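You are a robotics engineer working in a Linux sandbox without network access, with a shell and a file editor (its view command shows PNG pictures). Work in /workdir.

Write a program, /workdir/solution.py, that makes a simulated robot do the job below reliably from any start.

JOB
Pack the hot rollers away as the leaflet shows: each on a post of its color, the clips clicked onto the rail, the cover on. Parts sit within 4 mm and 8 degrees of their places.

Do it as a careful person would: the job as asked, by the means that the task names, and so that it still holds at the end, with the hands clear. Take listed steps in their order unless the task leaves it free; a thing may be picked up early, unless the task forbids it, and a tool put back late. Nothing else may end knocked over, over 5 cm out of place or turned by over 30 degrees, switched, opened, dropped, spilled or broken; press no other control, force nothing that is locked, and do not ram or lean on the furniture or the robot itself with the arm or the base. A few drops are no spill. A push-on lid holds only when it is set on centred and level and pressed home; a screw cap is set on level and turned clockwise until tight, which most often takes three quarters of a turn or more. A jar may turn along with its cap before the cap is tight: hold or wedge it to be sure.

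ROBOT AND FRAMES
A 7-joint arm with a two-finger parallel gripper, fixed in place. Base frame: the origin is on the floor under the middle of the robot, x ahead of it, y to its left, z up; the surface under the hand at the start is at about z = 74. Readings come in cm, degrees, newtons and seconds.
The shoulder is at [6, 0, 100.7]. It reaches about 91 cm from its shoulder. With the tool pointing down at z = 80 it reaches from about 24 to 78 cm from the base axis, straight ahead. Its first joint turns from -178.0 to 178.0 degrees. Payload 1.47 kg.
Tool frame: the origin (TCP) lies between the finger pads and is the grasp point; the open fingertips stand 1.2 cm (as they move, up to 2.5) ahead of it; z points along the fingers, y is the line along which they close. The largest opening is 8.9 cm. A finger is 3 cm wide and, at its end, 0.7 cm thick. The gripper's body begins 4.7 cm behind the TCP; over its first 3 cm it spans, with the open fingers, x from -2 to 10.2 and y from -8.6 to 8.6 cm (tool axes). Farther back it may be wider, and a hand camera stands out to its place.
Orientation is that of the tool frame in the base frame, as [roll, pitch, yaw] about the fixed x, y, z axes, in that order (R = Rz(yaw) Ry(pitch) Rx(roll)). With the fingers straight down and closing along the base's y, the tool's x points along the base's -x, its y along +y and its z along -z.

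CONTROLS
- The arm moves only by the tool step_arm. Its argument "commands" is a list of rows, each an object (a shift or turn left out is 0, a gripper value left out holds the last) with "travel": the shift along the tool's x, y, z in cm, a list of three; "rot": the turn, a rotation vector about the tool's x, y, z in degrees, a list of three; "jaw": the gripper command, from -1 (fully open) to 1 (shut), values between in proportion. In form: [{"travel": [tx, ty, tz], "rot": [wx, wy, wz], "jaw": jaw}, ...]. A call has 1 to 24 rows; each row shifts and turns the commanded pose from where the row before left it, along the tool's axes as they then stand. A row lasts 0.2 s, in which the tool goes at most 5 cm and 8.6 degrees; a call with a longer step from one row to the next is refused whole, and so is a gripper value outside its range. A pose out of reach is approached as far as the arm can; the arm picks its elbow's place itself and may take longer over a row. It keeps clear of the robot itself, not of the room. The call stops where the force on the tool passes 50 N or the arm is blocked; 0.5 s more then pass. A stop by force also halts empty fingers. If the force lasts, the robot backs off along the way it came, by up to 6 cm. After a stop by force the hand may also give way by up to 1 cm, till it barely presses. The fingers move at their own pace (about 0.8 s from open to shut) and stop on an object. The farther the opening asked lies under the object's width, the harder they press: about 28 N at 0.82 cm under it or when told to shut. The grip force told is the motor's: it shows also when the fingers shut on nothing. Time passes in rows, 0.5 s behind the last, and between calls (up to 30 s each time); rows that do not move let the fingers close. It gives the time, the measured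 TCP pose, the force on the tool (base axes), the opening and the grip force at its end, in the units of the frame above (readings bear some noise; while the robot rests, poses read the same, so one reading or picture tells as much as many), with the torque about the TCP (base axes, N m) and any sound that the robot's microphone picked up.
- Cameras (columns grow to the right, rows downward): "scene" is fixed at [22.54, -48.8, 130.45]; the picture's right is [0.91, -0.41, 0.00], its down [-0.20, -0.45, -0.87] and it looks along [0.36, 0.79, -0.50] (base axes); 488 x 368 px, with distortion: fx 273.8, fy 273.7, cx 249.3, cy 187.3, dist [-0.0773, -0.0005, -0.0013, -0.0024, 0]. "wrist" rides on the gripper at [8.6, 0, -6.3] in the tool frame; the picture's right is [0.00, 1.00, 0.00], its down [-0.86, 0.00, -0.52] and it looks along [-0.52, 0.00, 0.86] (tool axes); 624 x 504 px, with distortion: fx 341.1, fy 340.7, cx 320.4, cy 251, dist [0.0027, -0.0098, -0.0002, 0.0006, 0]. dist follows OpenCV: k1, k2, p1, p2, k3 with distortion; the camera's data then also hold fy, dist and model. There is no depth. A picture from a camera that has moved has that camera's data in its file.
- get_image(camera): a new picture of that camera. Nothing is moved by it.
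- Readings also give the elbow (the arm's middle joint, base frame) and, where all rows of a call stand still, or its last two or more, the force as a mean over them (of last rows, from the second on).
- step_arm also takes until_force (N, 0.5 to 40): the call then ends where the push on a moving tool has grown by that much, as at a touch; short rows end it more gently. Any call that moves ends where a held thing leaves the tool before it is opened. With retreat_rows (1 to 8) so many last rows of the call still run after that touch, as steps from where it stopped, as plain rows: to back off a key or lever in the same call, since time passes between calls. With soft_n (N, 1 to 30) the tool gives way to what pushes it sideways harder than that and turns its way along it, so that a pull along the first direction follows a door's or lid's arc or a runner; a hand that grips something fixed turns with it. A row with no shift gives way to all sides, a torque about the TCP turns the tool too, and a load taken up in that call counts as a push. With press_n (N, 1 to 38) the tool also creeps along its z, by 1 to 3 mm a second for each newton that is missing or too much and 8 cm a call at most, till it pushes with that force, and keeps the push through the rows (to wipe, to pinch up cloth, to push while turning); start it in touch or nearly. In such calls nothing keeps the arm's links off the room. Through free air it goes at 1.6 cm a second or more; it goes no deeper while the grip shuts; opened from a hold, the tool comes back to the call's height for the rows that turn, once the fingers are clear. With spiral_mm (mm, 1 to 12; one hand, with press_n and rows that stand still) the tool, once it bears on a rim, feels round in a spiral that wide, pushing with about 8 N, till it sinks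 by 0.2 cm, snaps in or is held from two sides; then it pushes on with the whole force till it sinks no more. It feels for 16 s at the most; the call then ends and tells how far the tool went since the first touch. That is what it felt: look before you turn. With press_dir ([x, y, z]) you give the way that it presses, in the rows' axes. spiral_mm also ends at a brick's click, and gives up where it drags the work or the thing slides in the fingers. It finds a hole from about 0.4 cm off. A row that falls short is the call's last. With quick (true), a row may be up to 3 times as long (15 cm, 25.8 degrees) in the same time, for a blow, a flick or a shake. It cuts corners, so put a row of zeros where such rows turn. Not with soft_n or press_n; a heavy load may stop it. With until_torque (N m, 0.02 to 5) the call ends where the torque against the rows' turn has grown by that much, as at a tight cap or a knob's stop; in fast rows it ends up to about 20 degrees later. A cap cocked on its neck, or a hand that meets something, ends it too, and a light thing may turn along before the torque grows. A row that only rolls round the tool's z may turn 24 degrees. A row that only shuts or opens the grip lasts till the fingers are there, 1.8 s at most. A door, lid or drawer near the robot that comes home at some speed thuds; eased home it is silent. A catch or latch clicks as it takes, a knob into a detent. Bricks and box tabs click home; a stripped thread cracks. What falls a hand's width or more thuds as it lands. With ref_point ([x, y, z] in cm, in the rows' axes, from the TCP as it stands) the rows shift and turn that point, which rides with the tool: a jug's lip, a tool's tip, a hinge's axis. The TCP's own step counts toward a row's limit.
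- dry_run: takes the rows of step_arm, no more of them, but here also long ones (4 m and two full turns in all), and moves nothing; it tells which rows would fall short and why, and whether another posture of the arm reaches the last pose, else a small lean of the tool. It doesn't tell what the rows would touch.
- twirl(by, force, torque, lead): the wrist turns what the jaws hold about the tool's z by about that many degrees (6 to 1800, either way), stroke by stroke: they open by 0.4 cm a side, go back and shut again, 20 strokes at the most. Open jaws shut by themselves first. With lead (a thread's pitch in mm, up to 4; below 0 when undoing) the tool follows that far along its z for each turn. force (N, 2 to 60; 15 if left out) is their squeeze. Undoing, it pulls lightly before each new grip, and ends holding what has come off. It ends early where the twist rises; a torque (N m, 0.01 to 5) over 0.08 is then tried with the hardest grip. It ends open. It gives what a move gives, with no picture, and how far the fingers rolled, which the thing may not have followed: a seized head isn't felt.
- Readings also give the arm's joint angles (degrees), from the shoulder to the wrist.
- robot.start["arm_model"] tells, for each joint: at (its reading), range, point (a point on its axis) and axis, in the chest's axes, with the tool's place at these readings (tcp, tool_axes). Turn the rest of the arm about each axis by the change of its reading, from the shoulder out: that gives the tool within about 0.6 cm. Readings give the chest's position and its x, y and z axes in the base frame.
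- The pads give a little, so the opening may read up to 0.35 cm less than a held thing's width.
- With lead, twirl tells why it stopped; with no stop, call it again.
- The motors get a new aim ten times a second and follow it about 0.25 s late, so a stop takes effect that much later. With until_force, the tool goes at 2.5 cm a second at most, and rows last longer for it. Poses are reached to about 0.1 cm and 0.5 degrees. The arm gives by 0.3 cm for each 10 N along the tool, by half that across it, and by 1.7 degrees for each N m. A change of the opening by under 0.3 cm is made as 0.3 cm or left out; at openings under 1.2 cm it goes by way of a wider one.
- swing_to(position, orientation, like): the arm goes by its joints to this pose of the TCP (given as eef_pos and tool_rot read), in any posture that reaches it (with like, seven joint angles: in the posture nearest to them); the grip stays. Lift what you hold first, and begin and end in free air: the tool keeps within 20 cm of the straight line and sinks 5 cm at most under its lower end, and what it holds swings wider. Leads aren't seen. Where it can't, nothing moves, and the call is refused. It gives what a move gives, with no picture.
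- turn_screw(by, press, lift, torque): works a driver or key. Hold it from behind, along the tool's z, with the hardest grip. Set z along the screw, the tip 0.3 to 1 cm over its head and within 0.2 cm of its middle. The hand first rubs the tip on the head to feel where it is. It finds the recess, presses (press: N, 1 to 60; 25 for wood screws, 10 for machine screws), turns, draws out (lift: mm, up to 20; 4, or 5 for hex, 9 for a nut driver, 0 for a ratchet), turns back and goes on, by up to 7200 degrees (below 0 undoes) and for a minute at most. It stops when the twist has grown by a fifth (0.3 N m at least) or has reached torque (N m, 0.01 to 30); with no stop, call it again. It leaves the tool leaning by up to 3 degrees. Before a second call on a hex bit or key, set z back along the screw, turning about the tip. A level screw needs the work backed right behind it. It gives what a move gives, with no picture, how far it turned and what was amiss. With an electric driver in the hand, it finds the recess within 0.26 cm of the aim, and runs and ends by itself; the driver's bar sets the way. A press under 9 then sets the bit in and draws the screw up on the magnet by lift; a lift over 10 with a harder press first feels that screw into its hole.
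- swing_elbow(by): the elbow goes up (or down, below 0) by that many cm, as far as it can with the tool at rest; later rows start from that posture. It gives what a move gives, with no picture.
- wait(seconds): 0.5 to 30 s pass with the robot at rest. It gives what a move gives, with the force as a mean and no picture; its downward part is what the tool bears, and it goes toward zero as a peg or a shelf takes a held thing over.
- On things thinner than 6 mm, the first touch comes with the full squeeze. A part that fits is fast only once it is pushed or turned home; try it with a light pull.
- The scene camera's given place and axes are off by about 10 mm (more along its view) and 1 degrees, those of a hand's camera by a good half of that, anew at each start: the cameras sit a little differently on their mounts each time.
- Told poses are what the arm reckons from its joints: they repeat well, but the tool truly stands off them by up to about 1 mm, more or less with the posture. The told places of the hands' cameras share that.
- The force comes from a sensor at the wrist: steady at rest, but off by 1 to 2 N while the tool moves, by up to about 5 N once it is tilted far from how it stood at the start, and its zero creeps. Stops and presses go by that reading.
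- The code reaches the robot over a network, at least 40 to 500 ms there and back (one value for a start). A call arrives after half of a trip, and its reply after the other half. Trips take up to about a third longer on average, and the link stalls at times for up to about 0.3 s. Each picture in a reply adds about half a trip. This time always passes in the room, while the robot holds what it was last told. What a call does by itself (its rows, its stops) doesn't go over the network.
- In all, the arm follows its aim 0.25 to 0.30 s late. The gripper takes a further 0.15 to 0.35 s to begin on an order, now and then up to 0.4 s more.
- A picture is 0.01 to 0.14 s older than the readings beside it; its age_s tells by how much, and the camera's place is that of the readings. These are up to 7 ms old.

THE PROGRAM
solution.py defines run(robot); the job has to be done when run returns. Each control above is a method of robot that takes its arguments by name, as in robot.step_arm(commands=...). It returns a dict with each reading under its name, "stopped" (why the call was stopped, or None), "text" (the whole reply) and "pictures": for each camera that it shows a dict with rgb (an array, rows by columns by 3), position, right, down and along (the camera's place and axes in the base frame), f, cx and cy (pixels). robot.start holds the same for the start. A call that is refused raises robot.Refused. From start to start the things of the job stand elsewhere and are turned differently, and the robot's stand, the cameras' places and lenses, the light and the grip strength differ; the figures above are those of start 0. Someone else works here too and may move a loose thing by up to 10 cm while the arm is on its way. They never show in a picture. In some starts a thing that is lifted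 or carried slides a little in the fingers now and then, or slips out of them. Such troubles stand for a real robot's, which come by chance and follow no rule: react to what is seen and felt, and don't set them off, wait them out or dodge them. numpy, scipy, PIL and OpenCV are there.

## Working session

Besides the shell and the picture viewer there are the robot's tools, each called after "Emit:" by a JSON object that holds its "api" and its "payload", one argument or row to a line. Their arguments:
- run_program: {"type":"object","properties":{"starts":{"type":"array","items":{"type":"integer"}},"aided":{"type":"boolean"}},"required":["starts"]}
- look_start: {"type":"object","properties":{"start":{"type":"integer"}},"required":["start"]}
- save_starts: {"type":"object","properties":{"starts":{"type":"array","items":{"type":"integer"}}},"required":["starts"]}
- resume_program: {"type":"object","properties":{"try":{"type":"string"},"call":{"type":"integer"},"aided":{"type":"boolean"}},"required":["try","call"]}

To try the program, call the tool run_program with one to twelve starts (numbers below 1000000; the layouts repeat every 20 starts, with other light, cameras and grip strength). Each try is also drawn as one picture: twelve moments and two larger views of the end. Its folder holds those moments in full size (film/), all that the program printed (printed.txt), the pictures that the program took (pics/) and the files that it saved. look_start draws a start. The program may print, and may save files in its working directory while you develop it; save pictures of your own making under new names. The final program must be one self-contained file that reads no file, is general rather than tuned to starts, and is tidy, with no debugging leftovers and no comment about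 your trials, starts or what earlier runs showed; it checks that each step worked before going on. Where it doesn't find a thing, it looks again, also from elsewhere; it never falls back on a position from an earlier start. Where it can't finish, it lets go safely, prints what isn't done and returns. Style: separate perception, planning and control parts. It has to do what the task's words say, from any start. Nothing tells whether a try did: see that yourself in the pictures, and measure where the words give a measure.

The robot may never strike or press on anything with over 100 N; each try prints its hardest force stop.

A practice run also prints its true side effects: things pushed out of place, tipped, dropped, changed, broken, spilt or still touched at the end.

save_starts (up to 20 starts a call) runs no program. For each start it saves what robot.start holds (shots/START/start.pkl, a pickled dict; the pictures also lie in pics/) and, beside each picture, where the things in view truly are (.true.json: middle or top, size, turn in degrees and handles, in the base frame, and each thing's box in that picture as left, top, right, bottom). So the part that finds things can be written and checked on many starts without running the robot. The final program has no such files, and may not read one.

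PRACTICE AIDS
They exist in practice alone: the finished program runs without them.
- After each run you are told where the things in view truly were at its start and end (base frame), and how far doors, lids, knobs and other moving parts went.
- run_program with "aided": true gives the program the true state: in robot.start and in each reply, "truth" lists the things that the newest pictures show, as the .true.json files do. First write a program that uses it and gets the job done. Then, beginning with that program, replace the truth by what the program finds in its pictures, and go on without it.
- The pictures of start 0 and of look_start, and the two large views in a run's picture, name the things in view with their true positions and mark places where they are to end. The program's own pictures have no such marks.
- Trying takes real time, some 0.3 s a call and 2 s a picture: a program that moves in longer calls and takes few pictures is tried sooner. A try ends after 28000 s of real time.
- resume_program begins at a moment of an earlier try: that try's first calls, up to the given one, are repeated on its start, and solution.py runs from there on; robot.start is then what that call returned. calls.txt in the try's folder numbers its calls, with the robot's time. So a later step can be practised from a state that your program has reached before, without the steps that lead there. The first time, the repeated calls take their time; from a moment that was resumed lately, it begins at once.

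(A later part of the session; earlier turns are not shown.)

```bash
cd /workdir; cat dev/src/50_control.py dev/dbg.py
```

```text
# ======================================================================================
# Control
# ======================================================================================

class Mishap(Exception):
    """A step did not work; the job may go on after another look."""


class Arm:
    """Moves the arm and the fingers, and keeps the latest readings."""

    def __init__(self, robot):
        self.robot = robot
        self.sounds = ""
        self._read(robot.start)

    def _read(self, reply):
        rotation = Rotation.from_euler("xyz", reply["tool_rot"], degrees=True)
        self.pose = Pose(rotation.as_matrix(), reply["eef_pos"])
        self.joints = np.array(reply["joint angles"], float)
        self.opening = reply["width"]
        self.sounds += str(reply.get("heard") or "")
        return not reply.get("stopped") and not any("out of reach" in key for key in reply)

    def _call(self, control, **arguments):
        try:
            return self._read(control(**arguments))
        except self.robot.Refused as refusal:
            raise Mishap(f"a move was refused: {refusal}") from refusal

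    @property
    def stop(self):
        return Stop(self.pose, self.joints)

    def swing(self, stop):
        angles = Rotation.from_matrix(stop.pose.R).as_euler("xyz", degrees=True)
        if not self._call(self.robot.swing_to, position=stop.pose.p.tolist(),
                          orientation=angles.tolist(), like=stop.joints.tolist()):
            raise Mishap("a swing was cut short")

    def slide(self, target, step=3.0, force=None):
        """Goes in a straight line, `step` cm a row. False if a touch or anything else ends it."""
        distance, degrees = self.pose.gap_to(target)
        count = int(max(distance / step, degrees / 6)) + 1
        poses = [self.pose.toward(target, i / count) for i in range(count + 1)]
        rows = [{"travel": a.local(b.p).tolist(), "rot": a.rotation_to(b).tolist()}
                for a, b in zip(poses, poses[1:])]
        guard = {"until_force": force} if force else {}
        return all(self._call(self.robot.step_arm, commands=rows[i:i + 24], **guard)
                   for i in range(0, count, 24))

    def rise(self, height):
        return self.slide(self.pose.shifted(height * Z), step=1.5)

    def lower(self, target, force, beyond):
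        """Goes down to a pose and up to `beyond` past it, slowly at the end, till it touches.

        Gives the height over the pose at which it came to rest.
        """
        if self.pose.p[2] < target.p[2] + 0.8 or self.slide(target.shifted(0.6 * Z), 0.35, force):
            self.slide(target.shifted(-beyond * Z), 0.1, force)
        return self.pose.p[2] - target.p[2]

    def open_to(self, opening):
        if abs(opening - self.opening) > 0.15:
            self._call(self.robot.step_arm, commands=[{"jaw": max(-1.0, 1 - 2 * float(opening) / 8.9)}])

    def close(self):
        self._call(self.robot.step_arm, commands=[{"jaw": 1.0}])

    def shoot(self, camera):
        return self.robot.get_image(camera=camera)["pictures"][camera]


# ---- debug wrapper (development only) ----
import pickle as _pk, time as _tm, traceback as _tb, os as _os
np.set_printoptions(suppress=True, precision=2, linewidth=200)
_LOG = open('log.txt', 'w'); _S = dict(n=0, calls=0, truth=[], job=None, clock=0, t0=_tm.time(), rec=0)
_os.makedirs('d', exist_ok=True)
def _log(*a): print('[%d %.0fs]' % (_S['calls'], _S['clock']), *a, file=_LOG, flush=True)
_NAMES = {'purple roller': 'large purple roller', 'teal roller': 'medium teal roller', 'pink roller': 'small pink roller', 'clip': 'claw clip', 'cover': 'clear cover'}
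def _desc(kind, pose, truth=None):
    p = pose((0, 0, -3.65)) if kind is COVER else pose.p
    s = '%s %s tilt%.0f' % (kind.name[:6], p, angle(pose.R[:, 2], Z))
    c = [t for t in (truth or _S['truth']) if t['name'] == _NAMES[kind.name]]
    if c:
        t = min(c, key=lambda t: np.linalg.norm(p - t['centre'])); s += ' err%s T%s' % (p - t['centre'], t['tilt'])
    return s
class _Robot:
    def __init__(s, r): s._r = r; s.start = r.start; s.Refused = r.Refused
    def __getattr__(s, name):
        f = getattr(s._r, name)
        def g(**k):
            _S['calls'] += 1
            try: r = f(**k)
            except s.Refused as e: _log('REFUSED', name, e); raise
            if name == 'get_image':
                if 'truth' in r: _S['truth'] = r['truth']
                _S['n'] += 1; sh = r['pictures'][k['camera']]; sh['_n'] = _S['n']
                _pk.dump((dict(sh, rgb=cv2.imencode('.png', np.ascontiguousarray(sh['rgb']))[1]), r.get('truth')), open('d/p%03d.pkl' % _S['n'], 'wb'))
            else:
                _S['clock'] = r['clock']
                extra = {a: b for a, b in r.items() if a in ('heard', 'stops so far') or 'reach' in a}
                if name == 'step_arm' and (k.get('until_force') or 'jaw' in k['commands'][0]) or r['stopped'] or extra:
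                    _log('   ', name, k.get('until_force', ''), np.array(r['eef_pos']), 'F', np.array(r['force']), 'w', r['width'], (r['stopped'] or '')[:60], extra or '')
                if name == 'swing_to':
                    dq = np.abs(np.array(r['joint angles']) - k['like'])
                    if dq.max() > 15: _log('    posture off', np.round(k['like']), np.round(r['joint angles']))
            return r
        return g
def _P(p): return (p.R, p.p)
def _snap(tag, pictures, **more):
    j = _S['job']; sc = j.scene; _S['rec'] += 1
    d = dict(tag=tag, pics=[(p.n, p.state) for p in pictures], mount=_P(j.mount), joints=j.arm.joints, tool=_P(j.arm.pose), opening=j.arm.opening, **more)
    if sc: d.update(bench=_P(sc.bench), heater=_P(sc.heater), loose=[(t.kind.name, _P(t.pose)) for t in sc.loose], packed=[(k.name, n, _P(p)) for (k, n), p in sc.packed.items()])
    _pk.dump(d, open('d/r%03d_%s.pkl' % (_S['rec'], tag), 'wb')); return 'r%03d' % _S['rec']
def _wrap(owner, name, before=None, after=None):
    f = getattr(owner, name) if owner else globals()[name]
    def g(*a, **k):
        b = before(*a, **k) if before else None; t = _tm.process_time()
        r = f(*a, **k)
        if after: after(r, b, _tm.process_time() - t, *a, **k)
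        return r
    setattr(owner, name, g) if owner else globals().__setitem__(name, g)
def _look(r, b, dt, j, past_load=False):
    r.n = _S['n']; r.truth = _S['truth']; r.state = (_P(j.arm.pose), j.arm.opening, (j.load.kind.name, _P(j.load.hold)) if j.load else None)
_wrap(Job, 'look', after=_look)
_wrap(None, 'calibrate', lambda ps: _snap('cal', ps), lambda r, b, dt, ps: _log(b, 'calibrate', r and (r[0].p, Pose().rotation_to(r[0]), r[1].p, np.degrees(np.arctan2(r[1].R[1, 0], r[1].R[0, 0])).round(2)), '%.1fs' % dt))
def _scan(r, b, dt, sc, ps, low, high):
    truth = [t for p in ps for t in p.truth]; new = [t for t in sc.loose if t not in b[1]]; gone = [t for t in b[1] if t not in sc.loose]
    _log(b[0], 'scan %.1fs' % dt, 'loose', [sum(t.kind is k for t in sc.loose) for k in LEAFLET_ORDER], 'gone', [_desc(t.kind, t.pose) for t in gone])
    for t in new: _log('      new', _desc(t.kind, t.pose, truth))
_wrap(None, 'scan', lambda sc, ps, low, high: (_snap('scan', ps, low=low, high=high), list(sc.loose)), _scan)
_wrap(None, 'refine_mount', after=lambda r, b, dt, *a: _log('refine', r[0].p, Pose().rotation_to(r[0]), r[1].p, np.degrees(np.arctan2(r[1].R[1, 0], r[1].R[0, 0])).round(2)))
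_wrap(Job, 'inspect', after=lambda r, b, dt, j, t: _log('inspect', bool(r), _desc(t.kind, t.pose)))
def _transfer(r, b, dt, pl, t, joints, aims=None):
    if pl is _S['job'].planner: _log(b, 'transfer %.1fs' % dt, r and ('aim', r[1], 'w', r[0].grip.width, 'lean', round(angle(r[0].grip.pose.R[:, 2], -Z)), 'tilt', round(tilt_of(r[0].hover.pose)), 'open', r[0].opening, r[0].hover.joints.round()))
_wrap(Planner, 'transfer', lambda pl, t, *a, **k: pl is _S['job'].planner and _snap('plan', [], thing=pl.scene.loose.index(t)), _transfer)
def _held(r, b, dt, kind, hold, tool, pic):
    _log(b, 'held p%d %.2f n%d' % (pic.n, r.score, r.count), 'moved', r.pose.p - hold.p, hold.R @ hold.rotation_to(r.pose), _desc(kind, tool @ r.pose), '%.1fs' % dt)
_wrap(None, 'fit_held', lambda kind, hold, tool, pic: _snap('held', [pic], kind=kind.name, hold=_P(hold)), _held)
_wrap(None, 'fit_heater', after=lambda r, b, dt, sc, ps, *a, **k: _log('  heater p%d %.2f n%d' % (ps[-1].n, r.score, r.count), r.pose.p, np.degrees(np.arctan2(r.pose.R[1, 0], r.pose.R[0, 0])).round(2)))
_fit_edges = fit_edges
def fit_edges(*a, **k):
    _S['fit'] = _fit_edges(*a, **k); return _S['fit']
_wrap(Job, 'is_seated', lambda j, k, s, ps: _snap('seated', ps, kind=k.name, seat=s), lambda r, b, dt, j, k, s, ps: _log(b, 'seated', r, s, '%.2f n%d' % (_S['fit'].score, _S['fit'].count), j.scene.heater.local(_S['fit'].pose.p) - k.seats[s].p, _desc(k, j.scene.heater @ k.seats[s])))
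_wrap(None, 'locate', after=lambda r, b, dt, k, *a: _log('        locate', r and ('%.2f n%d' % (r.score, r.count), _desc(k, r.pose)), '%.1fs' % dt))
_wrap(Job, 'insert', lambda j, p, s: _log('insert seat', p.seat, 'shift', s, 'target', (p.pose @ j.load.hold.inverse()).p, 'tilt', round(tilt_of(p.hover.pose))), lambda r, b, dt, *a: _log('insert ->', r))
_wrap(Job, 'set_down', lambda j, p: _log('set down', _desc(j.load.kind, p.pose), 'target', (p.pose @ j.load.hold.inverse()).p, 'tilt', round(tilt_of(p.hover.pose))))
_wrap(Job, 'pick', lambda j, t, p, ps: _log(_snap('pick', ps, thing=j.scene.loose.index(t)), 'pick', (t.pose @ p.offset).p))
_wrap(Job, '__init__', lambda j, r: _S.update(job=j))
_wrap(Job, 'let_go', lambda j: _log('LET GO', _tb.format_exc().strip().split('\n')[-1]))
_run = run
def run(robot):
    _pk.dump({k: v for k, v in robot.start.items()}, open('d/start.pkl', 'wb'))
    try: _run(_Robot(robot))
    finally: _log('end: pictures', _S['n'], 'real %.0fs' % (_tm.time() - _S['t0']), 'cpu %.0fs' % _tm.process_time())
```

```bash
cd /workdir; cat dev/src/30_perception.py
```

```text
# ======================================================================================
# Perception
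# ======================================================================================

class Picture:
    """A white-balanced picture with its camera, and the hand if that is in front of it."""

    def __init__(self, shot, mount=Pose(), hand=()):
        u, _, v = np.linalg.svd(np.column_stack([shot["right"], shot["down"], shot["along"]]))
        self.told = Pose(u @ v, shot["position"])
        self.camera = self.told @ mount
        self.hand = list(hand)
        self.focal = np.array([shot["f"], shot.get("fy", shot["f"])])
        self.middle = np.array([shot["cx"], shot["cy"]])
        self.lens = shot.get("dist", [0.0] * 5)
        rgb = np.asarray(shot["rgb"], np.float32)
        self.size = np.array(rgb.shape[1::-1])
        pixels = rgb[::4, ::4].reshape(-1, 3)
        pixels = pixels[pixels.max(1) < 252]
        palest = pixels[pixels.min(1) >= np.percentile(pixels.min(1), 75)]
        self.rgb = rgb / np.median(palest, axis=0)
        self._shades, self._shares = {}, {}

    def project(self, points, camera=None):
        """Pixel positions of points; those beside or behind the camera fall far outside."""
        x, y, z = np.moveaxis((camera or self.camera).local(points), -1, 0)
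        ahead = z > 0.6 * np.hypot(x, y)
        x, y = (np.where(ahead, c / np.where(ahead, z, 1), 1.5) for c in (x, y))
        k1, k2, p1, p2, k3 = self.lens
        r = x * x + y * y
        gain = 1 + r * (k1 + r * (k2 + r * k3))
        return self.middle + self.focal * np.stack(
            [x * gain + 2 * p1 * x * y + p2 * (r + 2 * x * x),
             y * gain + p1 * (r + 2 * y * y) + 2 * p2 * x * y], -1)

    def frames(self, pixels, border=2):
        return ((pixels > border) & (pixels < self.size - 1 - border)).all(-1)

    def shows(self, points, screens=()):
        """Whether each point is in the frame with nothing in front of it."""
        shown = self.frames(self.project(points))
        shown[shown] = ~hidden_by([*self.hand, *screens], self.camera.p, points[shown])
        return shown

    def shade(self, hue):
        """An image, linear in the colours, that rises toward the hue (or toward the dark)."""
        if hue not in self._shades:
            weights = [-1 / 3] * 3 if hue is None else [hue[0], -hue[0] - hue[1], hue[1]]
            self._shades[hue] = cv2.GaussianBlur(self.rgb @ np.float32(weights), (0, 0), 0.7)
        return self._shades[hue]

    def share(self, hue):
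        """How surely each pixel has the hue (or is dark and grey), from 0 to 1."""
        if hue not in self._shares:
            red, green, blue = cv2.split(cv2.GaussianBlur(self.rgb, (0, 0), 1.0))
            light = np.maximum(np.maximum(red, green), blue)
            a, b = (red - green) / (light + 0.1), (blue - green) / (light + 0.1)
            if hue is None:
                around = cv2.morphologyEx(cv2.blur(light, (9, 9)), cv2.MORPH_CLOSE, np.ones((75, 75)))
                share = np.minimum((0.8 - light / (around + 0.02)) / 0.22, (0.27 - np.hypot(a, b)) / 0.08)
            else:
                share = (a * hue[0] + b * hue[1] - 1.5 * np.abs(a * hue[1] - b * hue[0]) - 0.05) / 0.1
            self._shares[hue] = np.clip(share, 0, 1)
        return self._shares[hue]

    def edge_scale(self, hue, pixels):
        """The step in shade, over two pixels, that counts as a clear edge at these places."""
        if hue is None:
            return 0.015 - 0.16 * sample(self.shade(None), pixels)
        return np.full(pixels.shape[:-1], 0.06)


def sample(image, pixels):
    return ndimage.map_coordinates(image, [pixels[..., 1], pixels[..., 0]], order=1, mode="nearest")


def match_edges(picture, hue, solid, pose, screens, reach):
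    """Looks across each visible edge of the solid, up to `reach` pixels, for its trace.

    Gives the edge points, the pixels per cm by which a shift of each moves it across its edge,
    the pixels by which it should move, and how clear the trace is (0 to 1).
    """
    camera = picture.camera
    index, outline, across = solid.edges_seen(pose.local(camera.p), inner=hue is None)
    points = pose(solid.edge_point[index])
    shown = picture.shows(points + 0.15 * unit(camera.p - points), screens)
    points, outline, across = points[shown], outline[shown, None], across[shown] @ pose.R.T
    pixels = picture.project(points)
    slopes = np.stack([picture.project(points + 0.01 * axis) - pixels for axis in (X, Y, Z)], -1) / 0.01
    along = unit((slopes @ (solid.edge_tangent[index[shown]] @ pose.R.T)[:, :, None])[:, :, 0])
    normal = along[:, ::-1] * [1, -1]
    pull = (normal[:, :, None] * slopes).sum(1)
    outward = np.sign((pull * across).sum(1, keepdims=True))
    normal, pull = normal * outward, pull * outward

    offsets = np.arange(-reach - 1, reach + 1.1, 0.5)
    line = pixels[:, None] + offsets[:, None] * normal[:, None]
    shade = picture.shade(hue)
    profile = sample(shade, line)
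    step, line, offsets = profile[:, :-4] - profile[:, 4:], line[:, 2:-2], offsets[2:-2]
    if hue is None:
        step = np.where(outline, np.maximum(step, -0.4 * step), np.abs(step))
    step = step - 0.5 * np.abs(sample(shade, line + along[:, None]) - sample(shade, line - along[:, None]))
    clear = step / picture.edge_scale(hue, line)
    best = (np.minimum(clear, 1 + 0.2 * clear) * np.exp(-0.4 * (offsets / reach) ** 2)).argmax(1)[:, None]
    peak = np.take_along_axis(step, best, 1)
    weight = np.clip(step - 0.6 * peak, 0, None) * (np.abs(offsets - offsets[best]) < 1.6) + 1e-12
    strength = np.clip(np.take_along_axis(clear, best, 1)[:, 0], 0, 1)
    return points, pull, weight @ offsets / weight.sum(1), strength


@dataclass
class Fit:
    pose: Pose
    score: float  # share of the visible edges that have a trace where they should
    count: int    # visible edge samples


def match_marks(picture, marks, pose, screens, reach):
    """`match_edges` for several marks, given as (hue, solid) pairs."""
    found = [match_edges(picture, hue, solid, pose, screens, reach) for hue, solid in marks]
    return [np.concatenate(column) for column in zip(*found)]


def fit_edges(marks, pose, pictures, screens, spread, axes=np.eye(3), pivot=(0, 0, 0), reaches=(5, 3, 2, 2)):
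    """Moves a pose till the edges of its marks lie on their traces.

    `spread` is how far the given pose may be off, along the axes and about them at the pivot.
    As the camera's place is a little uncertain too, each of several pictures may shift by a hair.
    Light and blur swell or shrink a coloured outline, so its size is given some freedom.
    """
    hair = 0.02 if len(pictures) > 1 else 1e-4
    swell = 1e-4 if marks[0][0] is None else 1.5
    stiffness = np.diag((1.5 / np.array([*spread[:3], *np.radians(spread[3:]),
                                         *[hair] * 2 * len(pictures), swell])) ** 2)
    moved = np.zeros(len(stiffness))

    def equations(reach):
        rows = []
        for i, picture in enumerate(pictures):
            own, across = slice(6 + 2 * i, 8 + 2 * i), picture.camera.R[:, :2]
            points, pull, offset, strength = match_marks(
                picture, marks, pose.shifted(across @ moved[own]), screens, reach)
            J = np.zeros((len(points), len(moved)))
            J[:, -1] = 1
            J[:, :3], J[:, own] = pull @ axes, pull @ across
            J[:, 3:6] = np.cross(points - pose(pivot), pull) @ axes
            rows.append((J, offset - moved[-1], strength))
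        return (np.concatenate(column) for column in zip(*rows))

    for reach in reaches:
        J, offset, strength = equations(reach)
        step = np.zeros(len(moved))
        for scale in (reach, 0.5 * reach, 0.3 * reach):
            weighted = J.T * strength / (1 + ((offset - J @ step) / scale) ** 2)
            step = np.linalg.solve(weighted @ J + stiffness, weighted @ offset - stiffness @ moved)
        moved += step
        R = cv2.Rodrigues(axes @ step[3:6])[0] @ pose.R
        pose = Pose(R, pose(pivot) + axes @ step[:3] - R @ pivot)
    _, offset, strength = equations(2)
    return Fit(pose, (strength / (1 + (offset / 1.3) ** 4)).sum() / max(len(offset), 1), len(offset))


# ---- the heater and the camera's mount ----

DISC_MARKS = [(kind.hue, discs) for kind, discs in DISCS]


def spot_heater(picture):
    """The heater's rough pose from the pattern of its coloured discs, with a score up to 1."""
    cell, pad = 0.4, 32
    xs, ys = np.arange(-45, 95, cell), np.arange(-85, 95, cell)
    pixels = picture.project(grid(xs, ys, [BOARD_HEIGHT + DECK])).reshape(len(xs), len(ys), 2)
    framed = picture.frames(pixels)

    def plan(image, blur):
        return np.pad(cv2.GaussianBlur(sample(image, pixels) * framed, (0, 0), blur), pad)

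    plans = {kind: np.minimum(plan(picture.share(kind.hue), 2.0) / 0.5, 1) for kind in ROLLERS}
    coloured = plan(np.max([picture.share(kind.hue) for kind in ROLLERS], axis=0), 1.5)
    blanks = [(3, 4.9), (4.6, 2), (0, -3.6), (-5.3, -3.6), (5, -3.6), (-10.3, 1.6), (10.6, 2.2), (3, 8)]
    probes = [(plans[kind], place) for kind in ROLLERS for place in POSTS[kind.name]]
    probes += [(-0.5 * coloured, place) for place in blanks]
    best = (-np.inf, None)
    for yaw in range(0, 360, 5):
        total = 0
        for image, place in probes:
            i, j = pad + np.round(turn(Z, yaw)[:2, :2] @ place / cell).astype(int)
            total = total + image[i:i + len(xs), j:j + len(ys)]
        i, j = np.unravel_index(total.argmax(), total.shape)
        if total[i, j] / 7 > best[0]:
            best = (total[i, j] / 7, Pose(turn(Z, yaw), (xs[i], ys[j], BOARD_HEIGHT)))
    return best


def fit_heater(scene, pictures, start=None, reaches=(6, 3, 2)):
    """The heater's place on the board, from the edges of its discs."""
    start = start or scene.heater
    shift = start @ scene.heater.inverse()
    screens = [(HEATER, start), *((kind.mark, shift @ scene.heater @ pose)
                                  for (kind, _), pose in scene.packed.items())]
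    return fit_edges(DISC_MARKS, start, pictures, screens, (0.5, 0.5, 0.03, 0.01, 0.01, 2), reaches=reaches)


def heater_found(fit):
    return fit.count >= 40 and fit.score > 0.6


def calibrate(pictures):
    """The hand camera's true place on its mount, and the heater's pose, from several views."""
    views = []
    for picture in pictures:
        pose = spot_heater(picture)[1]
        fit = fit_edges(DISC_MARKS, pose, [picture], [(HEATER, pose)], (1, 1, 1, 2, 2, 4),
                        reaches=(10, 6, 4))
        fit = fit_edges(DISC_MARKS, fit.pose, [picture], [(HEATER, fit.pose)], (1, 1, 1, 2, 2, 4))
        if fit.score > 0.7 and fit.count > 100:
            views.append((picture, fit.pose))
    if len(views) < 4:
        return None
    first = views[0][1]

    def unpack(x):
        return (Pose(cv2.Rodrigues(np.radians(x[3:6]))[0], x[:3]),
                Pose(turn(Z, x[9]) @ axes_from(Z, first.R[:, 0]), first.p + x[6:9]))

    def misfit(x):
        mount, heater = unpack(x)
        return np.concatenate([0.1 * x[:6], *(
            (picture.project(heater(DISC_CENTRES), picture.told @ mount)
             - picture.project(pose(DISC_CENTRES))).ravel() for picture, pose in views)])

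    solution = least_squares(misfit, np.zeros(10), loss="soft_l1", f_scale=0.5)
    return unpack(solution.x) if np.percentile(np.abs(solution.fun), 80) < 1.0 else None


def refine_mount(pictures, mount, heater):
    """A finer mount and heater pose, from all pictures that show some of the bare discs."""
    mount_stiffness = np.diag([4.0] * 6 + [0] * 4)
    view_stiffness = np.diag(1 / np.array([0.04] * 3 + [0.06] * 3) ** 2)
    for reach in (4, 3, 2, 2):
        H = mount_stiffness + 1e-3 * np.eye(10)
        g = -mount_stiffness @ [*mount.p, *Pose().rotation_to(mount), 0, 0, 0, 0]
        for picture in pictures:
            camera = picture.camera = picture.told @ mount
            points, pull, offset, strength = match_marks(picture, DISC_MARKS, heater, [(HEATER, heater)], reach)
            if len(points) < 40 or strength.mean() < 0.7:
                continue
            J = np.hstack([-pull @ camera.R, -np.radians(np.cross(points - camera.p, pull)) @ camera.R,
                           pull, np.radians(np.cross(points - heater.p, pull))[:, 2:]])
            weighted = 4 * J.T * strength / (1 + (1.5 * offset / reach) ** 2)
            A, b = weighted @ J, weighted @ offset
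            own_error = A[:, :6] @ np.linalg.inv(A[:6, :6] + view_stiffness)
            H, g = H + A - own_error @ A[:6], g + b - own_error @ b[:6]
        x = np.linalg.solve(H, g)
        mount = mount @ Pose(cv2.Rodrigues(np.radians(x[3:6]))[0], x[:3])
        heater = Pose(turn(Z, x[9]) @ heater.R, heater.p + x[6:9])
    for picture in pictures:
        picture.camera = picture.told @ mount
    return mount, heater


# ---- parts ----

SKETCH_VIEWS = np.vstack([dome(200), -dome(200)])
BINS = 16


def sketches_of(kind, count=56):
    """For each direction of view: points of the visible edges, their normals and outline flags."""
    if kind.sketches is None:
        rows = []
        for direction in SKETCH_VIEWS:
            index, outline, across = kind.mark.edges_seen(25 * direction, inner=kind.hue is None)
            pick = np.linspace(0, len(index) - 1, count).astype(int)
            rows.append((kind.mark.edge_point[index[pick]], across[pick], outline[pick]))
        kind.sketches = tuple(map(np.array, zip(*rows)))
    return kind.sketches


def sketch_scores(kind, centre, shifts, picture):
    """How well each attitude of the kind, at each shift from the centre, fits the picture."""
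    per_cm, half = 8.0, 48
    ray = centre - picture.camera.p
    plane = axes_from(ray, picture.camera.R[:, 0])
    ticks = (np.arange(2 * half) - half) / per_cm
    pixels = picture.project(centre + grid(ticks, ticks) @ plane[:, :2].T).reshape(2 * half, -1, 2)
    zoom = picture.focal[0] / np.linalg.norm(ray) / per_cm
    shade = sample(cv2.GaussianBlur(picture.shade(kind.hue), (0, 0), 0.3 * zoom), pixels)
    slope = -2 * np.array(np.gradient(shade)) / picture.edge_scale(kind.hue, pixels)
    maps = []
    for x, y, _ in ring(1, BINS):
        response = x * slope[0] + y * slope[1] - np.abs(x * slope[1] - y * slope[0])
        maps.append(cv2.blur(cv2.dilate(np.float32(np.clip(response / 1.3, 0, 1)), np.ones((2, 2))), (2, 2),
                             anchor=(0, 0)))
    maps = np.array(maps)
    reverse = np.roll(maps, BINS // 2, axis=0)
    maps = np.concatenate([0.7 * np.maximum(maps, reverse),
                           np.maximum(maps, 0.4 * reverse * (kind.hue is None))])

    view = ((-unit(ray) @ kind.attitudes) @ SKETCH_VIEWS.T).argmax(1)
    points, normals, outline = (part[view] for part in sketches_of(kind))
    to_plane = kind.attitudes.transpose(0, 2, 1) @ plane
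    points, normals = points @ to_plane, normals @ to_plane
    cells = half + per_cm * points[..., :2] / (1 + points[..., 2:] / np.linalg.norm(ray))
    layer = np.round(np.arctan2(normals[..., 1], normals[..., 0]) / (2 * np.pi) * BINS) % BINS + BINS * outline
    flat = ((layer * 2 * half + np.round(cells[..., 0])) * 2 * half + np.round(cells[..., 1])).astype(np.int32)
    moves, back = np.unique(np.round(per_cm * shifts @ plane[:, :2]) @ [2 * half, 1], return_inverse=True)
    scores = [np.take(maps, flat + int(move), mode="clip").mean(1) for move in moves]
    return np.array(scores)[back]


def good_views(kind, pose, pictures, screens, most=4):
    """The nearest pictures that show most of a part."""
    points = pose(kind.mark.filling(0.9)) + 0.2 * Z
    shown = [(picture.shows(points, screens).mean(), picture) for picture in pictures]
    ranked = sorted((np.linalg.norm(picture.camera.p - pose.p) / share, i)
                    for i, (share, picture) in enumerate(shown) if share > 0.55)
    return [pictures[i] for _, i in ranked[:most]]


def fit_part(kind, pose, pictures, screens, reaches=(5, 3, 2, 2)):
    lean = 0.5 if kind is COVER else 15
    return fit_edges([(kind.hue, kind.mark)], pose, pictures, screens, (1, 1, 1, lean, lean, 15),
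                     reaches=reaches)


def squared(kind, pose):
    """Of the poses that a round part has at once, the one with its x axis steepest."""
    if kind not in ROLLERS:
        return pose
    axis = pose.R[:, 2] * (1 if pose.R[2, 2] >= 0 else -1)
    return Pose(axes_from(axis, X if axis[2] > 0.99 else Z), pose.p)


def locate(kind, rough, pictures, screens):
    """Searches near a rough pose, over all attitudes, for a part of the kind."""
    pictures = good_views(kind, rough, pictures, screens)
    if len(pictures) < 2:
        return None
    ticks = np.linspace(-0.9, 0.9, 9)
    shifts = grid(ticks, ticks, ticks)
    shifts = shifts[np.linalg.norm(shifts, axis=1) < 1]
    scores = sum(sketch_scores(kind, rough.p, shifts, picture) for picture in pictures)
    fits, tried = [], []
    for number in np.argsort(-scores.max(0))[:60]:
        pose = Pose(kind.attitudes[number], rough.p + shifts[scores[:, number].argmax()])
        if all(attitude_gap(kind, pose, other) > 25 for other in tried):
            tried.append(pose)
            fits.append(fit_part(kind, pose, pictures, screens, reaches=(4, 3, 2)))
        if len(fits) == (6 if kind is CLIP else 2):
            break
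    fit = fit_part(kind, max(fits, key=lambda fit: fit.score).pose, pictures, screens, reaches=(3, 2, 2))
    fit.pose = squared(kind, fit.pose)
    return fit


def attitude_gap(kind, one, other):
    """The angle between two poses of a part, leaving out turns that do not change it."""
    if kind in ROLLERS:
        between = angle(one.R[:, 2], other.R[:, 2])
        return min(between, 180 - between)
    return min(one.gap_to(other @ Pose(twin))[1] for twin in kind.twins)


def convincing(kind, fit):
    return fit is not None and fit.count >= 25 and fit.score > (0.55 if kind is CLIP else 0.6)


def track(scene, thing, pictures):
    """Corrects the pose of a known thing. False if the pictures show that it has gone."""
    screens = scene.screens(without=thing)
    pictures = good_views(thing.kind, thing.pose, pictures, screens)
    if len(pictures) < 2:
        return True
    fit = fit_part(thing.kind, thing.pose, pictures, screens)
    if convincing(thing.kind, fit):
        thing.pose = scene.on_floor(thing.kind, squared(thing.kind, fit.pose))
    return convincing(thing.kind, fit)


class Volume:
    """A block of cells over the bench, and the colours that pictures show at each of them."""

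    CELL = 0.5
    PAD = 9

    def __init__(self, scene, pictures, low, high):
        self.scene, self.pictures = scene, pictures
        ticks = [np.arange(a, b, self.CELL) for a, b in zip((*low, -0.65), (*high, 14))]
        self.shape = tuple(map(len, ticks))
        self.points = scene.bench(grid(*ticks))
        self.votes = {kind.hue: np.zeros(len(self.points), np.float32) for kind in LEAFLET_ORDER}
        for picture in pictures:
            pixels = picture.project(self.points)
            framed = np.flatnonzero(picture.frames(pixels))
            column, row = np.round(pixels[framed]).astype(int).T
            for hue, total in self.votes.items():
                total[framed] += picture.share(hue)[row, column]

    def add_parts(self, kind):
        """Adds to the scene the parts of a kind that account for the cells of its colour."""
        scene = self.scene
        cells = np.flatnonzero(self.votes[kind.hue] > 1.2)
        cells = cells[distance_to([(FLOOR, scene.bench), *scene.screens()], self.points[cells], 0.5) > 0.15]
        points = self.points[cells]
        shares = np.array([sample(picture.share(kind.hue), picture.project(points)) for picture in self.pictures])
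        telling = np.array([picture.shows(points, scene.screens()) for picture in self.pictures])
        known = [(other.mark, pose) for other, pose in scene.parts() if other.hue == kind.hue]
        floor, _, *others = scene.solids()
        if kind is COVER:
            allowed = np.abs(points[:, 2] - scene.bench.p[2] - 8.3) < 1.1
        else:
            allowed = distance_to([floor, *others], points, 5) < kind.body.high[2] + 0.5
        for _ in range(len(kind.seats) + 8):
            for row, picture in zip(telling, self.pictures):
                row[row] = ~hidden_by(known, picture.camera.p, 3 * points[row] - 2 * picture.camera.p)
            filled = ((shares * telling).sum(0) / np.maximum(telling.sum(0) + 0.2, 2.3)) ** 2
            rough = self._fullest(kind, cells, filled, allowed & (filled > 0.2))
            if rough is None:
                return
            fit = locate(kind, rough, self.pictures, scene.screens())
            if convincing(kind, fit) and scene.has_room_for(kind, fit.pose):
                scene.loose.append(Thing(kind, scene.on_floor(kind, fit.pose)))
                known = [(kind.mark, fit.pose)]
            else:
                known = []
            allowed &= np.linalg.norm(points - (known[0][1] if known else rough).p, axis=1) > 1.8

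    def _fullest(self, kind, cells, filled, allowed):
        """The pose, about one of the allowed cells, in which a part would take in the most colour."""
        if not allowed.any():
            return None
        padded = np.array(self.shape) + 2 * self.PAD
        strides = np.array([padded[1] * padded[2], padded[2], 1])
        places = (np.transpose(np.unravel_index(cells, self.shape)) + self.PAD) @ strides
        volume = np.zeros(padded.prod(), np.float32)
        volume[places] = filled
        attitudes = np.array([np.eye(3), *kind.attitudes[::-(len(kind.attitudes) // 40 + 1)]])
        inside = kind.mark.filling(0.8) @ (self.scene.bench.R.T @ attitudes).transpose(0, 2, 1)
        fullness = np.array([volume[places[allowed, None] + offsets].mean(1)
                             for offsets in np.round(inside / self.CELL).astype(int) @ strides])
        if kind is CLIP:  # a dark patch that is much larger than a clip is something else
            around = np.round(np.array(ring(3, 12)) / self.CELL).astype(int) @ strides
            fullness -= 0.8 * np.median(volume[places[allowed, None] + around], axis=1)
        attitude, cell = np.unravel_index(fullness.argmax(), fullness.shape)
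        if fullness.max() > (0.22 if kind is CLIP else 0.3):
            return Pose(attitudes[attitude], self.points[cells[allowed][cell]])


def scan(scene, pictures, low, high):
    """Brings the loose things in a rectangle of the bench up to date with the pictures."""
    for thing in list(scene.loose):
        place = scene.bench.local(thing.pose.p)[:2]
        if (place > low).all() and (place < high).all() and not track(scene, thing, pictures):
            scene.loose.remove(thing)
    volume = Volume(scene, pictures, low, high)
    for kind in (COVER, *ROLLERS, CLIP):
        if scene.free_seats(kind):
            volume.add_parts(kind)


def fit_held(kind, hold, tool, picture):
    """Where a part sits in the hand: the pads leave it free only to slide and turn between them.

    One view of a plain outline cannot tell all of that apart, so a part of one colour is taken
    to slide along its height, and to sit as before unless it has clearly moved.
    """
    plain = kind.hue is not None
    axes = tool.R @ axes_from(hold.R[:, 2] * [1, 0, 1] + 1e-6 * Z, np.cross(Y, hold.R[:, 2]) + 1e-6 * X)
    pivot = (0, 0, 2.9 if kind in ROLLERS else 0)

    def attempt(start):
        fit = fit_edges([(kind.hue, kind.mark)], tool @ start, [picture], [],
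                        (0.012 if plain else 0.3, 0.06, 0.3, 1, 8, 1), axes, pivot, (8, 5, 3, 2, 2))
        return replace(fit, pose=tool.inverse() @ fit.pose)

    fit = attempt(hold)
    if fit.score < 0.55:
        starts = [Pose(turn(Y, lean), (x, 0, z)) @ hold
                  for x, z, lean in grid((-0.4, 0, 0.4), (-0.4, 0, 0.5, 1.0), (-12, 0, 12))]
        best = max(map(attempt, starts), key=lambda fit: fit.score - 0.05 * hold.gap_to(fit.pose)[0])
        fit = best if best.score > fit.score + 0.12 else fit
    distance, degrees = hold.gap_to(fit.pose)
    return replace(fit, pose=hold) if plain and distance < 0.17 and degrees < 2 else fit
```

```bash
cd /workdir; cat dev/src/41_kin.py dev/src/42_plan.py
```

```text
# ======================================================================================
# Planning
# ======================================================================================

class Kinematics:
    """The arm's joints, worked out with the elbow kept straight up."""

    FREE = [0, 1, 3, 4, 5, 6]

    def __init__(self, start):
        model = start["arm_model"]
        chest = Pose(np.transpose(start["chest axes"]), start["chest position"])
        self.zero = np.array(model["at"], float)
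        self.limits = np.array(model["range"], float)
        self.axes = unit(np.array(model["axis"]) @ chest.R.T)
        self.points = chest(model["point"])
        u, _, v = np.linalg.svd(np.transpose(model["tool_axes"]))
        self.tool = chest @ Pose(u @ v, model["tcp"])
        self.shoulder = self.points[0]

    def _chain(self, joints):
        """Tool rotations and positions, joint axes and joint points for rows of angles."""
        R, p = np.tile(np.eye(3), (len(joints), 1, 1)), np.zeros((len(joints), 3))
        axes, points = [], []
        for axis, point, q in zip(self.axes, self.points, np.radians(joints - self.zero).T):
            axes.append(R @ axis)
            points.append(R @ point + p)
            K = np.cross(np.eye(3), axis)
            R = R @ (np.eye(3) + np.sin(q)[:, None, None] * K
                     + (1 - np.cos(q))[:, None, None] * (K @ K))
            p = points[-1] - R @ point
        return R @ self.tool.R, R @ self.tool.p + p, np.stack(axes, 1), np.stack(points, 1)

    def poses(self, joints):
        R, p, _, _ = self._chain(np.atleast_2d(joints))
        return [Pose(*pair) for pair in zip(R, p)]

    def forearm(self, joints):
        """Points along the wrist and the near half of the forearm."""
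        points = self._chain(np.atleast_2d(joints))[3]
        elbow, wrist, flange = points[:, 3], points[:, 5], points[:, 6]
        return np.stack([wrist, (wrist + flange) / 2, 0.8 * wrist + 0.2 * elbow,
                         0.6 * wrist + 0.4 * elbow], 1)

    def _guess(self, R, p):
        """Joint angles that come near each pose, from the arm's plane alone."""
        wrist = p - 24.7 * R[:, :, 2] - self.shoulder
        joints = np.zeros((len(p), 7))
        joints[:, 0] = np.degrees(np.arctan2(wrist[:, 1], wrist[:, 0]))
        reach = np.linalg.norm(wrist[:, :2], axis=1)
        joints[:, 1] = np.interp(reach, [25, 45, 65, 72], [-20, 10, 50, 70])
        joints[:, 3] = np.interp(reach, [25, 45, 65, 72], [155, 120, 65, 35])
        axes = self._chain(joints)[2]
        along, hinge, tool_z = axes[:, 4], axes[:, 5], R[:, :, 2]
        wanted = unit(np.cross(along, tool_z))
        joints[:, 4] = np.degrees(np.arctan2((np.cross(hinge, wanted) * along).sum(1),
                                             (hinge * wanted).sum(1)))
        joints[:, 5] = np.degrees(np.arccos(np.clip((along * tool_z).sum(1), -1, 1)))
        near = self._chain(joints)[0]
        joints[:, 6] = np.degrees(np.arctan2((R[:, :, 0] * near[:, :, 1]).sum(1),
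                                             (R[:, :, 0] * near[:, :, 0]).sum(1)))
        return joints

    def solve(self, poses, seeds=None):
        """Joint angles for each pose, and whether the arm holds that pose comfortably."""
        R, p = np.array([pose.R for pose in poses]), np.array([pose.p for pose in poses])
        joints = self._guess(R, p) if seeds is None else np.array(seeds, float)
        for _ in range(25):
            now_R, now_p, axes, points = self._chain(joints)
            spin = Rotation.from_matrix(R @ now_R.transpose(0, 2, 1)).as_rotvec()
            error = np.hstack([p - now_p, 25 * spin])
            if np.abs(error).max() < 0.01:
                break
            J = np.concatenate([np.cross(axes, now_p[:, None] - points), 25 * axes], 2)[:, self.FREE]
            step = np.linalg.solve(J @ J.transpose(0, 2, 1) + np.eye(6), J @ error[:, :, None])[:, :, 0]
            largest = np.abs(step).max(1, keepdims=True)
            joints[:, self.FREE] += np.degrees(step * np.minimum(1, 0.4 / (largest + 1e-9)))
        if seeds is None:
            joints[:, 6] = (joints[:, 6] + 180) % 360 - 180
        room = np.minimum(joints - self.limits[:, 0], self.limits[:, 1] - joints).min(1)
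        good = (np.abs(error).max(1) < 0.05) & (room > 6) & (joints[:, 3] > 20)
        return joints, good & (joints[:, 5] > 8) & (np.abs(joints[:, 4]) < 125)


@dataclass
class Stop:
    """A tool pose with the joint angles that reach it."""
    pose: Pose
    joints: np.ndarray


@dataclass
class Load:
    """A part in the hand; `hold` is its pose in the tool's frame."""
    kind: Kind
    grip: Grip
    hold: Pose


@dataclass
class Pick:
    grip: Grip
    offset: Pose  # the tool's pose in the part's frame
    hover: Stop
    opening: float
    cost: float


@dataclass
class Place:
    pose: Pose    # where the part goes
    seat: int     # number of the seat, or None for a spot on the board
    hover: Stop
    cost: float


SEAT, STAND, LAY = range(3)
LIFT = 7.5          # height of the hand's straight way down to a loose part, and up again
RELEASE_PLAY = 0.6  # how much wider than a part the fingers open to let it go
STEEPEST = 61       # the tool's greatest tilt


def tilt_of(pose):
    return np.degrees(np.arccos(np.clip(-pose.R[2, 2], -1, 1)))


def over(pose, height):
    """The pose drawn back by a height, as steeply as can be without brushing along a pad."""
    side = pose.R[:, 1]
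    return pose.shifted(height * unit(Z - side[2] * side))


def effort(joints, start):
    """A cost for the way from one set of joint angles to others."""
    return np.abs(joints - start) @ [1, 1, 0.3, 1, 0.7, 0.7, 0.3] / 100


def makeshift_grips(kind, pose):
    """Grips from above for a part that lies too awkwardly for the usual ones."""
    length = pose.R[:, 2 if abs(pose.R[2, 2]) < 0.8 else 0]
    for yaw, roll, aside, depth in grid((0, 90, 180, 270), both_ways(0, 12, 24), both_ways(0, 0.9), (0.6, 0.3, 0)):
        R = axes_from(-Z, length) @ turn(Z, yaw) @ turn(X, roll)
        span = kind.mark.corners @ pose.R.T @ R[:, 1]
        width = np.ptp(span)
        tool = Pose(R, pose.p + R @ [aside, span.min() + width / 2, depth - finger_reach(width)])
        yield Grip(pose.inverse() @ tool, width, width / 2 + abs(aside) - 3 * depth + 2, False, square=False)


def settled(kind, pose, floor):
    """The pose into which a part falls when it is let go on a level floor."""
    ups = [rest[2] for rests in kind.rests for rest in rests]
    if kind in ROLLERS:
        ups.append(unit(pose.R[2] * [1, 1, 0] + 1e-6 * X))
    R = align(pose.R @ max(ups, key=pose.R[2].dot), Z) @ pose.R
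    return Pose(R, (*pose.p[:2], floor - (kind.body.corners @ R[2]).min()))


class Planner:
    """Chooses views, grips, places and the ways between them so that nothing is touched."""

    def __init__(self, kinematics, scene):
        self.kinematics, self.scene = kinematics, scene

    # ---- clearance ----

    @staticmethod
    def slack(poses, opening, solids, load=None, thin=1):
        """Room to spare round the hand and its load at each pose, up to about 2 cm."""
        hand = Hand.at(opening)
        points, margins = hand.points[::thin], hand.margins[::thin]
        if load:
            points = np.vstack([points, load.hold(load.kind.skin)])
            margins = np.concatenate([margins, np.full(len(load.kind.skin), 0.1)])
        distance = distance_to(solids, np.vstack([pose(points) for pose in poses]), 2.6)
        return (distance.reshape(len(poses), -1) - margins).min(1)

    def arm_clear(self, joints):
        points = self.kinematics.forearm(joints).reshape(-1, 3)
        return distance_to(self.scene.solids()[:3], points, 9).min() > 8

    def column_clear(self, pose, height, opening, solids, load=None):
        """Whether the hand can come straight down to a pose."""
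        above = [over(pose, share * height) for share in (0.15, 0.35, 0.65, 1)]
        return all(self.slack(poses, opening, solids, load).min() > 0 for poses in ([pose], above))

    def columns_in_reach(self, poses, height):
        """For each pose that can be reached straight from above: its number and the stop there."""
        numbers = [i for i, pose in enumerate(poses) if tilt_of(pose) < STEEPEST]
        if not numbers:
            return []
        low, good = self.kinematics.solve([poses[i].shifted(-0.5 * Z) for i in numbers])
        hovers = [over(poses[i], height) for i in numbers]
        high, still_good = self.kinematics.solve(hovers, low)
        good &= still_good & (np.abs(high - low).max(1) < 50)
        return [(numbers[i], Stop(hovers[i], high[i])) for i in np.flatnonzero(good)]

    def strain(self, stop):
        """A cost for postures near the end of the arm's reach or with the wrist straight."""
        return (max(0, 40 - stop.joints[3]) + max(0, 25 - stop.joints[5])) / 25

    # ---- ways ----

    def route(self, start, end, opening, load):
        """Stops between which the arm can swing freely, ending at `end`; None if there are none."""
        solids = self.scene.airspace()
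        at_ends = self.slack([start.pose, end.pose], opening, solids, load, thin=2)

        def leg_clear(a, b):
            count = int(np.abs(b.joints - a.joints) @ [1, 1, 1, 0.8, 0.4, 0.4, 0.25] / 2) + 3
            joints = np.linspace(a.joints, b.joints, count)
            poses = self.kinematics.poses(joints)
            needed = np.full(count, 1.2)
            for stop, slack in zip((start, end), at_ends):
                away = np.array([np.linalg.norm(pose.p - stop.pose.p) for pose in poses])
                needed = np.minimum(needed, slack - 0.15 + 0.2 * away)
            return self.arm_clear(joints) and (self.slack(poses, opening, solids, load, thin=2) > needed).all()

        def raised(stop, height):
            if height == 0:
                return stop
            inward = unit((self.kinematics.shoulder - stop.pose.p) * [1, 1, 0])
            for pull in (0, 0.4, 1.0):
                pose = stop.pose.shifted(height * (Z + pull * inward))
                joints, good = self.kinematics.solve([pose], [stop.joints * [1, 1, 0, 1, 1, 1, 1]])
                if good[0] and leg_clear(stop, Stop(pose, joints[0])):
                    return Stop(pose, joints[0])

        heights = (0, 4, 10, 20)
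        up, down = (lru_cache(None)(lambda height, stop=stop: raised(stop, height)) for stop in (start, end))
        for first, last in sorted(itertools.product(heights, heights), key=sum):
            a, b = up(first), down(last)
            if a and b and leg_clear(a, b):
                return [stop for stop, used in ((a, first), (b, last)) if used] + [end]

    def hops(self, start, end):
        """A swing cut into parts so short that the arm takes each of them directly."""
        count = int(np.max(np.abs(end.joints - start.joints) / [55, 40, 60, 50, 50, 45, 175])) + 1
        joints = np.linspace(start.joints, end.joints, count + 1)[1:-1]
        return [*map(Stop, self.kinematics.poses(joints) if count > 1 else [], joints), end]

    def lookout(self, bearing, joints):
        """A drawn-in pose, high over the table, from which the camera looks out along a bearing."""
        position = self.kinematics.shoulder * [1, 1, 0] + 29 * heading(bearing) + (BOARD_HEIGHT + 36) * Z
        poses = [Pose(axes_from(-Z, heading(bearing + side)), position) for side in (165, -165)]
        stops = map(Stop, poses, self.kinematics.solve(poses)[0])
        return min(stops, key=lambda stop: effort(stop.joints, joints))

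    def views(self, target, distance, camera, earlier, joints, opening, load=None, facing=None):
        """Stops from which the camera sees the target, best first, unlike the earlier views."""
        sides = [Z] + [np.cos(np.radians(tilt)) * Z + np.sin(np.radians(tilt)) * heading(a)
                       for tilt in (20, 32, 45) for a in range(0, 360, 30)]
        rolls = np.arange(0, 360, 30) if facing is None else facing + np.array([-25, 0, 25])
        probes = target + np.array([0.8 * Z, *ring(1.5, 4)]) + 0.3 * Z
        screens = [(solid, pose) for solid, pose in self.scene.screens()
                   if np.linalg.norm(pose.p - target) > 0.5 or solid is HEATER]
        poses, costs = [], []
        for side in sides:
            eye = target + distance * side
            cost = (4 * hidden_by(screens, eye, probes).mean() + abs(angle(side, Z) - 27) / 40
                    + sum(max(0, 42 - angle(side, picture.camera.p - target)) for picture in earlier) / 12)
            for roll in rolls:
                pose = Pose(axes_from(-side, heading(roll)) @ turn(X, -8), eye) @ camera.inverse()
                if tilt_of(pose) < 52:
                    poses.append(pose)
                    costs.append(cost + tilt_of(pose) / 100)
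        solved, good = self.kinematics.solve(poses)
        costs = np.array(costs) + 0.6 * effort(solved, joints)
        for i in sorted(np.flatnonzero(good), key=costs.__getitem__):
            if self.slack([poses[i]], opening, self.scene.airspace(), load, thin=2)[0] > 1.5 \
                    and self.arm_clear(solved[i]):
                yield Stop(poses[i], solved[i])

    # ---- taking and placing ----

    def transfer(self, thing, joints, aims=(SEAT, STAND, LAY)):
        """The best way to take a thing so that it can then be brought to the earliest of the aims."""
        kind = thing.kind
        usual = [(grip, Pose(twin) @ grip.pose) for grip in kind.grips for twin in kind.twins]
        plan = self._best_transfer(thing, usual, joints, aims)
        if plan is None and LAY in aims and kind is not COVER:
            makeshift = [(grip, grip.pose) for grip in makeshift_grips(kind, thing.pose)]
            plan = self._best_transfer(thing, makeshift, joints, (LAY,))
        return plan

    def _best_transfer(self, thing, offsets, joints, aims):
        kind = thing.kind
        poses = [thing.pose @ offset for _, offset in offsets]
        options = {}
        for i, hover in self.columns_in_reach(poses, LIFT):
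            grip, offset = offsets[i]
            cost = grip.cost + tilt_of(poses[i]) / 60 + self.strain(hover) + 0.3 * effort(hover.joints, joints)
            options.setdefault(id(grip), []).append(Pick(grip, offset, hover, 0, cost))
        options = sorted((sorted(picks, key=lambda pick: pick.cost) for picks in options.values()),
                         key=lambda picks: picks[0].cost)
        clear_pick = lru_cache(None)(lambda number: self._first_clear(thing, options[number]))
        for aim in aims:
            best, least = None, np.inf
            for number, picks in enumerate(options):
                grip = picks[0].grip
                if picks[0].cost + 0.3 > least:
                    break
                load = Load(kind, grip, grip.pose.inverse())
                if not self._attitudes(load, aim) or not (pick := clear_pick(number)):
                    continue
                place = self.place(load, aim, pick.hover.joints, thing)
                if place and pick.cost + place.cost < least:
                    best, least = pick, pick.cost + place.cost
                    if aim != SEAT:
                        break
            if best:
                return best, aim

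    def _first_clear(self, thing, picks):
        others = self.scene.solids(without=thing)
        for play, penalty in ((2.0, 0), (1.4, 0.2), (0.9, 0.5), (0.6, 0.9)):
            for pick in picks:
                pose, opening = thing.pose @ pick.offset, min(pick.grip.width + play, 8.9)
                if self.slack([pose], pick.grip.width, others[:1])[0] > 0 \
                        and self.column_clear(pose, LIFT, opening, [*others, (thing.kind.body, thing.pose)]) \
                        and self.arm_clear(pick.hover.joints):
                    return Pick(pick.grip, pick.offset, pick.hover, opening, pick.cost + penalty)

    @staticmethod
    def _attitudes(load, aim):
        """The rotations of a held part that serve an aim and leave the tool pointing down."""
        kind = load.kind
        if not load.grip.square:
            return [turn(X, 180) @ load.hold.R] if aim == LAY else []
        if aim == SEAT:
            attitudes = kind.twins if load.grip.seats else []
        else:
            attitudes = list(kind.rests[aim == LAY])
        if aim == STAND and kind is not COVER:
            # Let go while it leans a little, a part settles on its foot.
            ways = [(rest, rest @ load.hold.R[2]) for rest in attitudes]
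            attitudes += [turn(np.cross(way, -Z), 9) @ rest for rest, way in ways if angle(way, -Z) > 25]
        return [R for R in attitudes if angle(R @ load.hold.R[2], -Z) < STEEPEST]

    def free_spots(self, kind, without):
        """Roomy places on the board within easy reach, with a cost for each."""
        size = np.abs(kind.body.corners[:, :2]).max()
        inset = 3 + size / 2
        spots = self.scene.bench(grid(np.arange(inset - 38.8, 38.8 - inset, 2), np.arange(inset - 20, 14, 2), [0]))
        room = distance_to(self.scene.solids(without)[1:], spots + Z, size + 9) - size
        reach = np.linalg.norm((spots - self.kinematics.shoulder)[:, :2], axis=1)
        costs = ((9 - room) / 5 + (np.abs(reach - 49) / 17) ** 2
                 + np.linalg.norm(spots - self.scene.heater.p, axis=1) / 60)
        chosen = []
        for i in sorted(np.flatnonzero(room > 1), key=costs.__getitem__):
            if len(chosen) < 6 and all(np.linalg.norm(spots[i] - spot) > 6 for spot, _ in chosen):
                chosen.append((spots[i], costs[i]))
        return chosen

    def place(self, load, aim, joints, without=None):
        """The best place for a load: a free seat, or a spot to stand or lay it on."""
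        kind, scene = load.kind, self.scene
        attitudes = self._attitudes(load, aim)
        if aim == SEAT:
            goals = [(scene.heater @ kind.seats[seat] @ Pose(R), seat, 0.02 * seat)
                     for seat in scene.free_seats(kind) for R in attitudes]
        else:
            goals = [(Pose(turn(Z, yaw) @ R, spot - (kind.body.corners @ R[2]).min() * Z), None,
                      cost + 3 * (1 - np.abs(R[2]).max()) ** 0.5)
                     for spot, cost in self.free_spots(kind, without)
                     for R in attitudes for yaw in range(0, 360, 20)]
        height = kind.hover if aim == SEAT else LIFT
        tools = [pose @ load.hold.inverse() for pose, _, _ in goals]
        places = [Place(goals[i][0], goals[i][1], hover, goals[i][2] + tilt_of(tools[i]) / 60
                        + self.strain(hover) + 0.3 * effort(hover.joints, joints))
                  for i, hover in self.columns_in_reach(tools, height)]
        solids = scene.solids(without)
        tried = 0
        for place in sorted(places, key=lambda place: place.cost)[:150]:
            tool = place.pose @ load.hold.inverse()
            if not (self.column_clear(tool, height, load.grip.width + RELEASE_PLAY, solids)
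                    and self.arm_clear(place.hover.joints)):
                continue
            if aim != SEAT and distance_to(solids[1:], place.pose(kind.skin)).min() < 1:
                continue
            tried += 1
            laid = Thing(kind, settled(kind, place.pose, scene.bench.p[2]))
            if aim != LAY or tried > 8 or self._leads_on(laid, place.hover.joints, without):
                return place

    def _leads_on(self, thing, joints, without):
        """Whether a thing that is laid down so could be stood up from there."""
        scene = copy.copy(self.scene)
        scene.loose = [other for other in scene.loose if other is not without] + [thing]
        return Planner(self.kinematics, scene).transfer(thing, joints, (SEAT, STAND)) is not None
```

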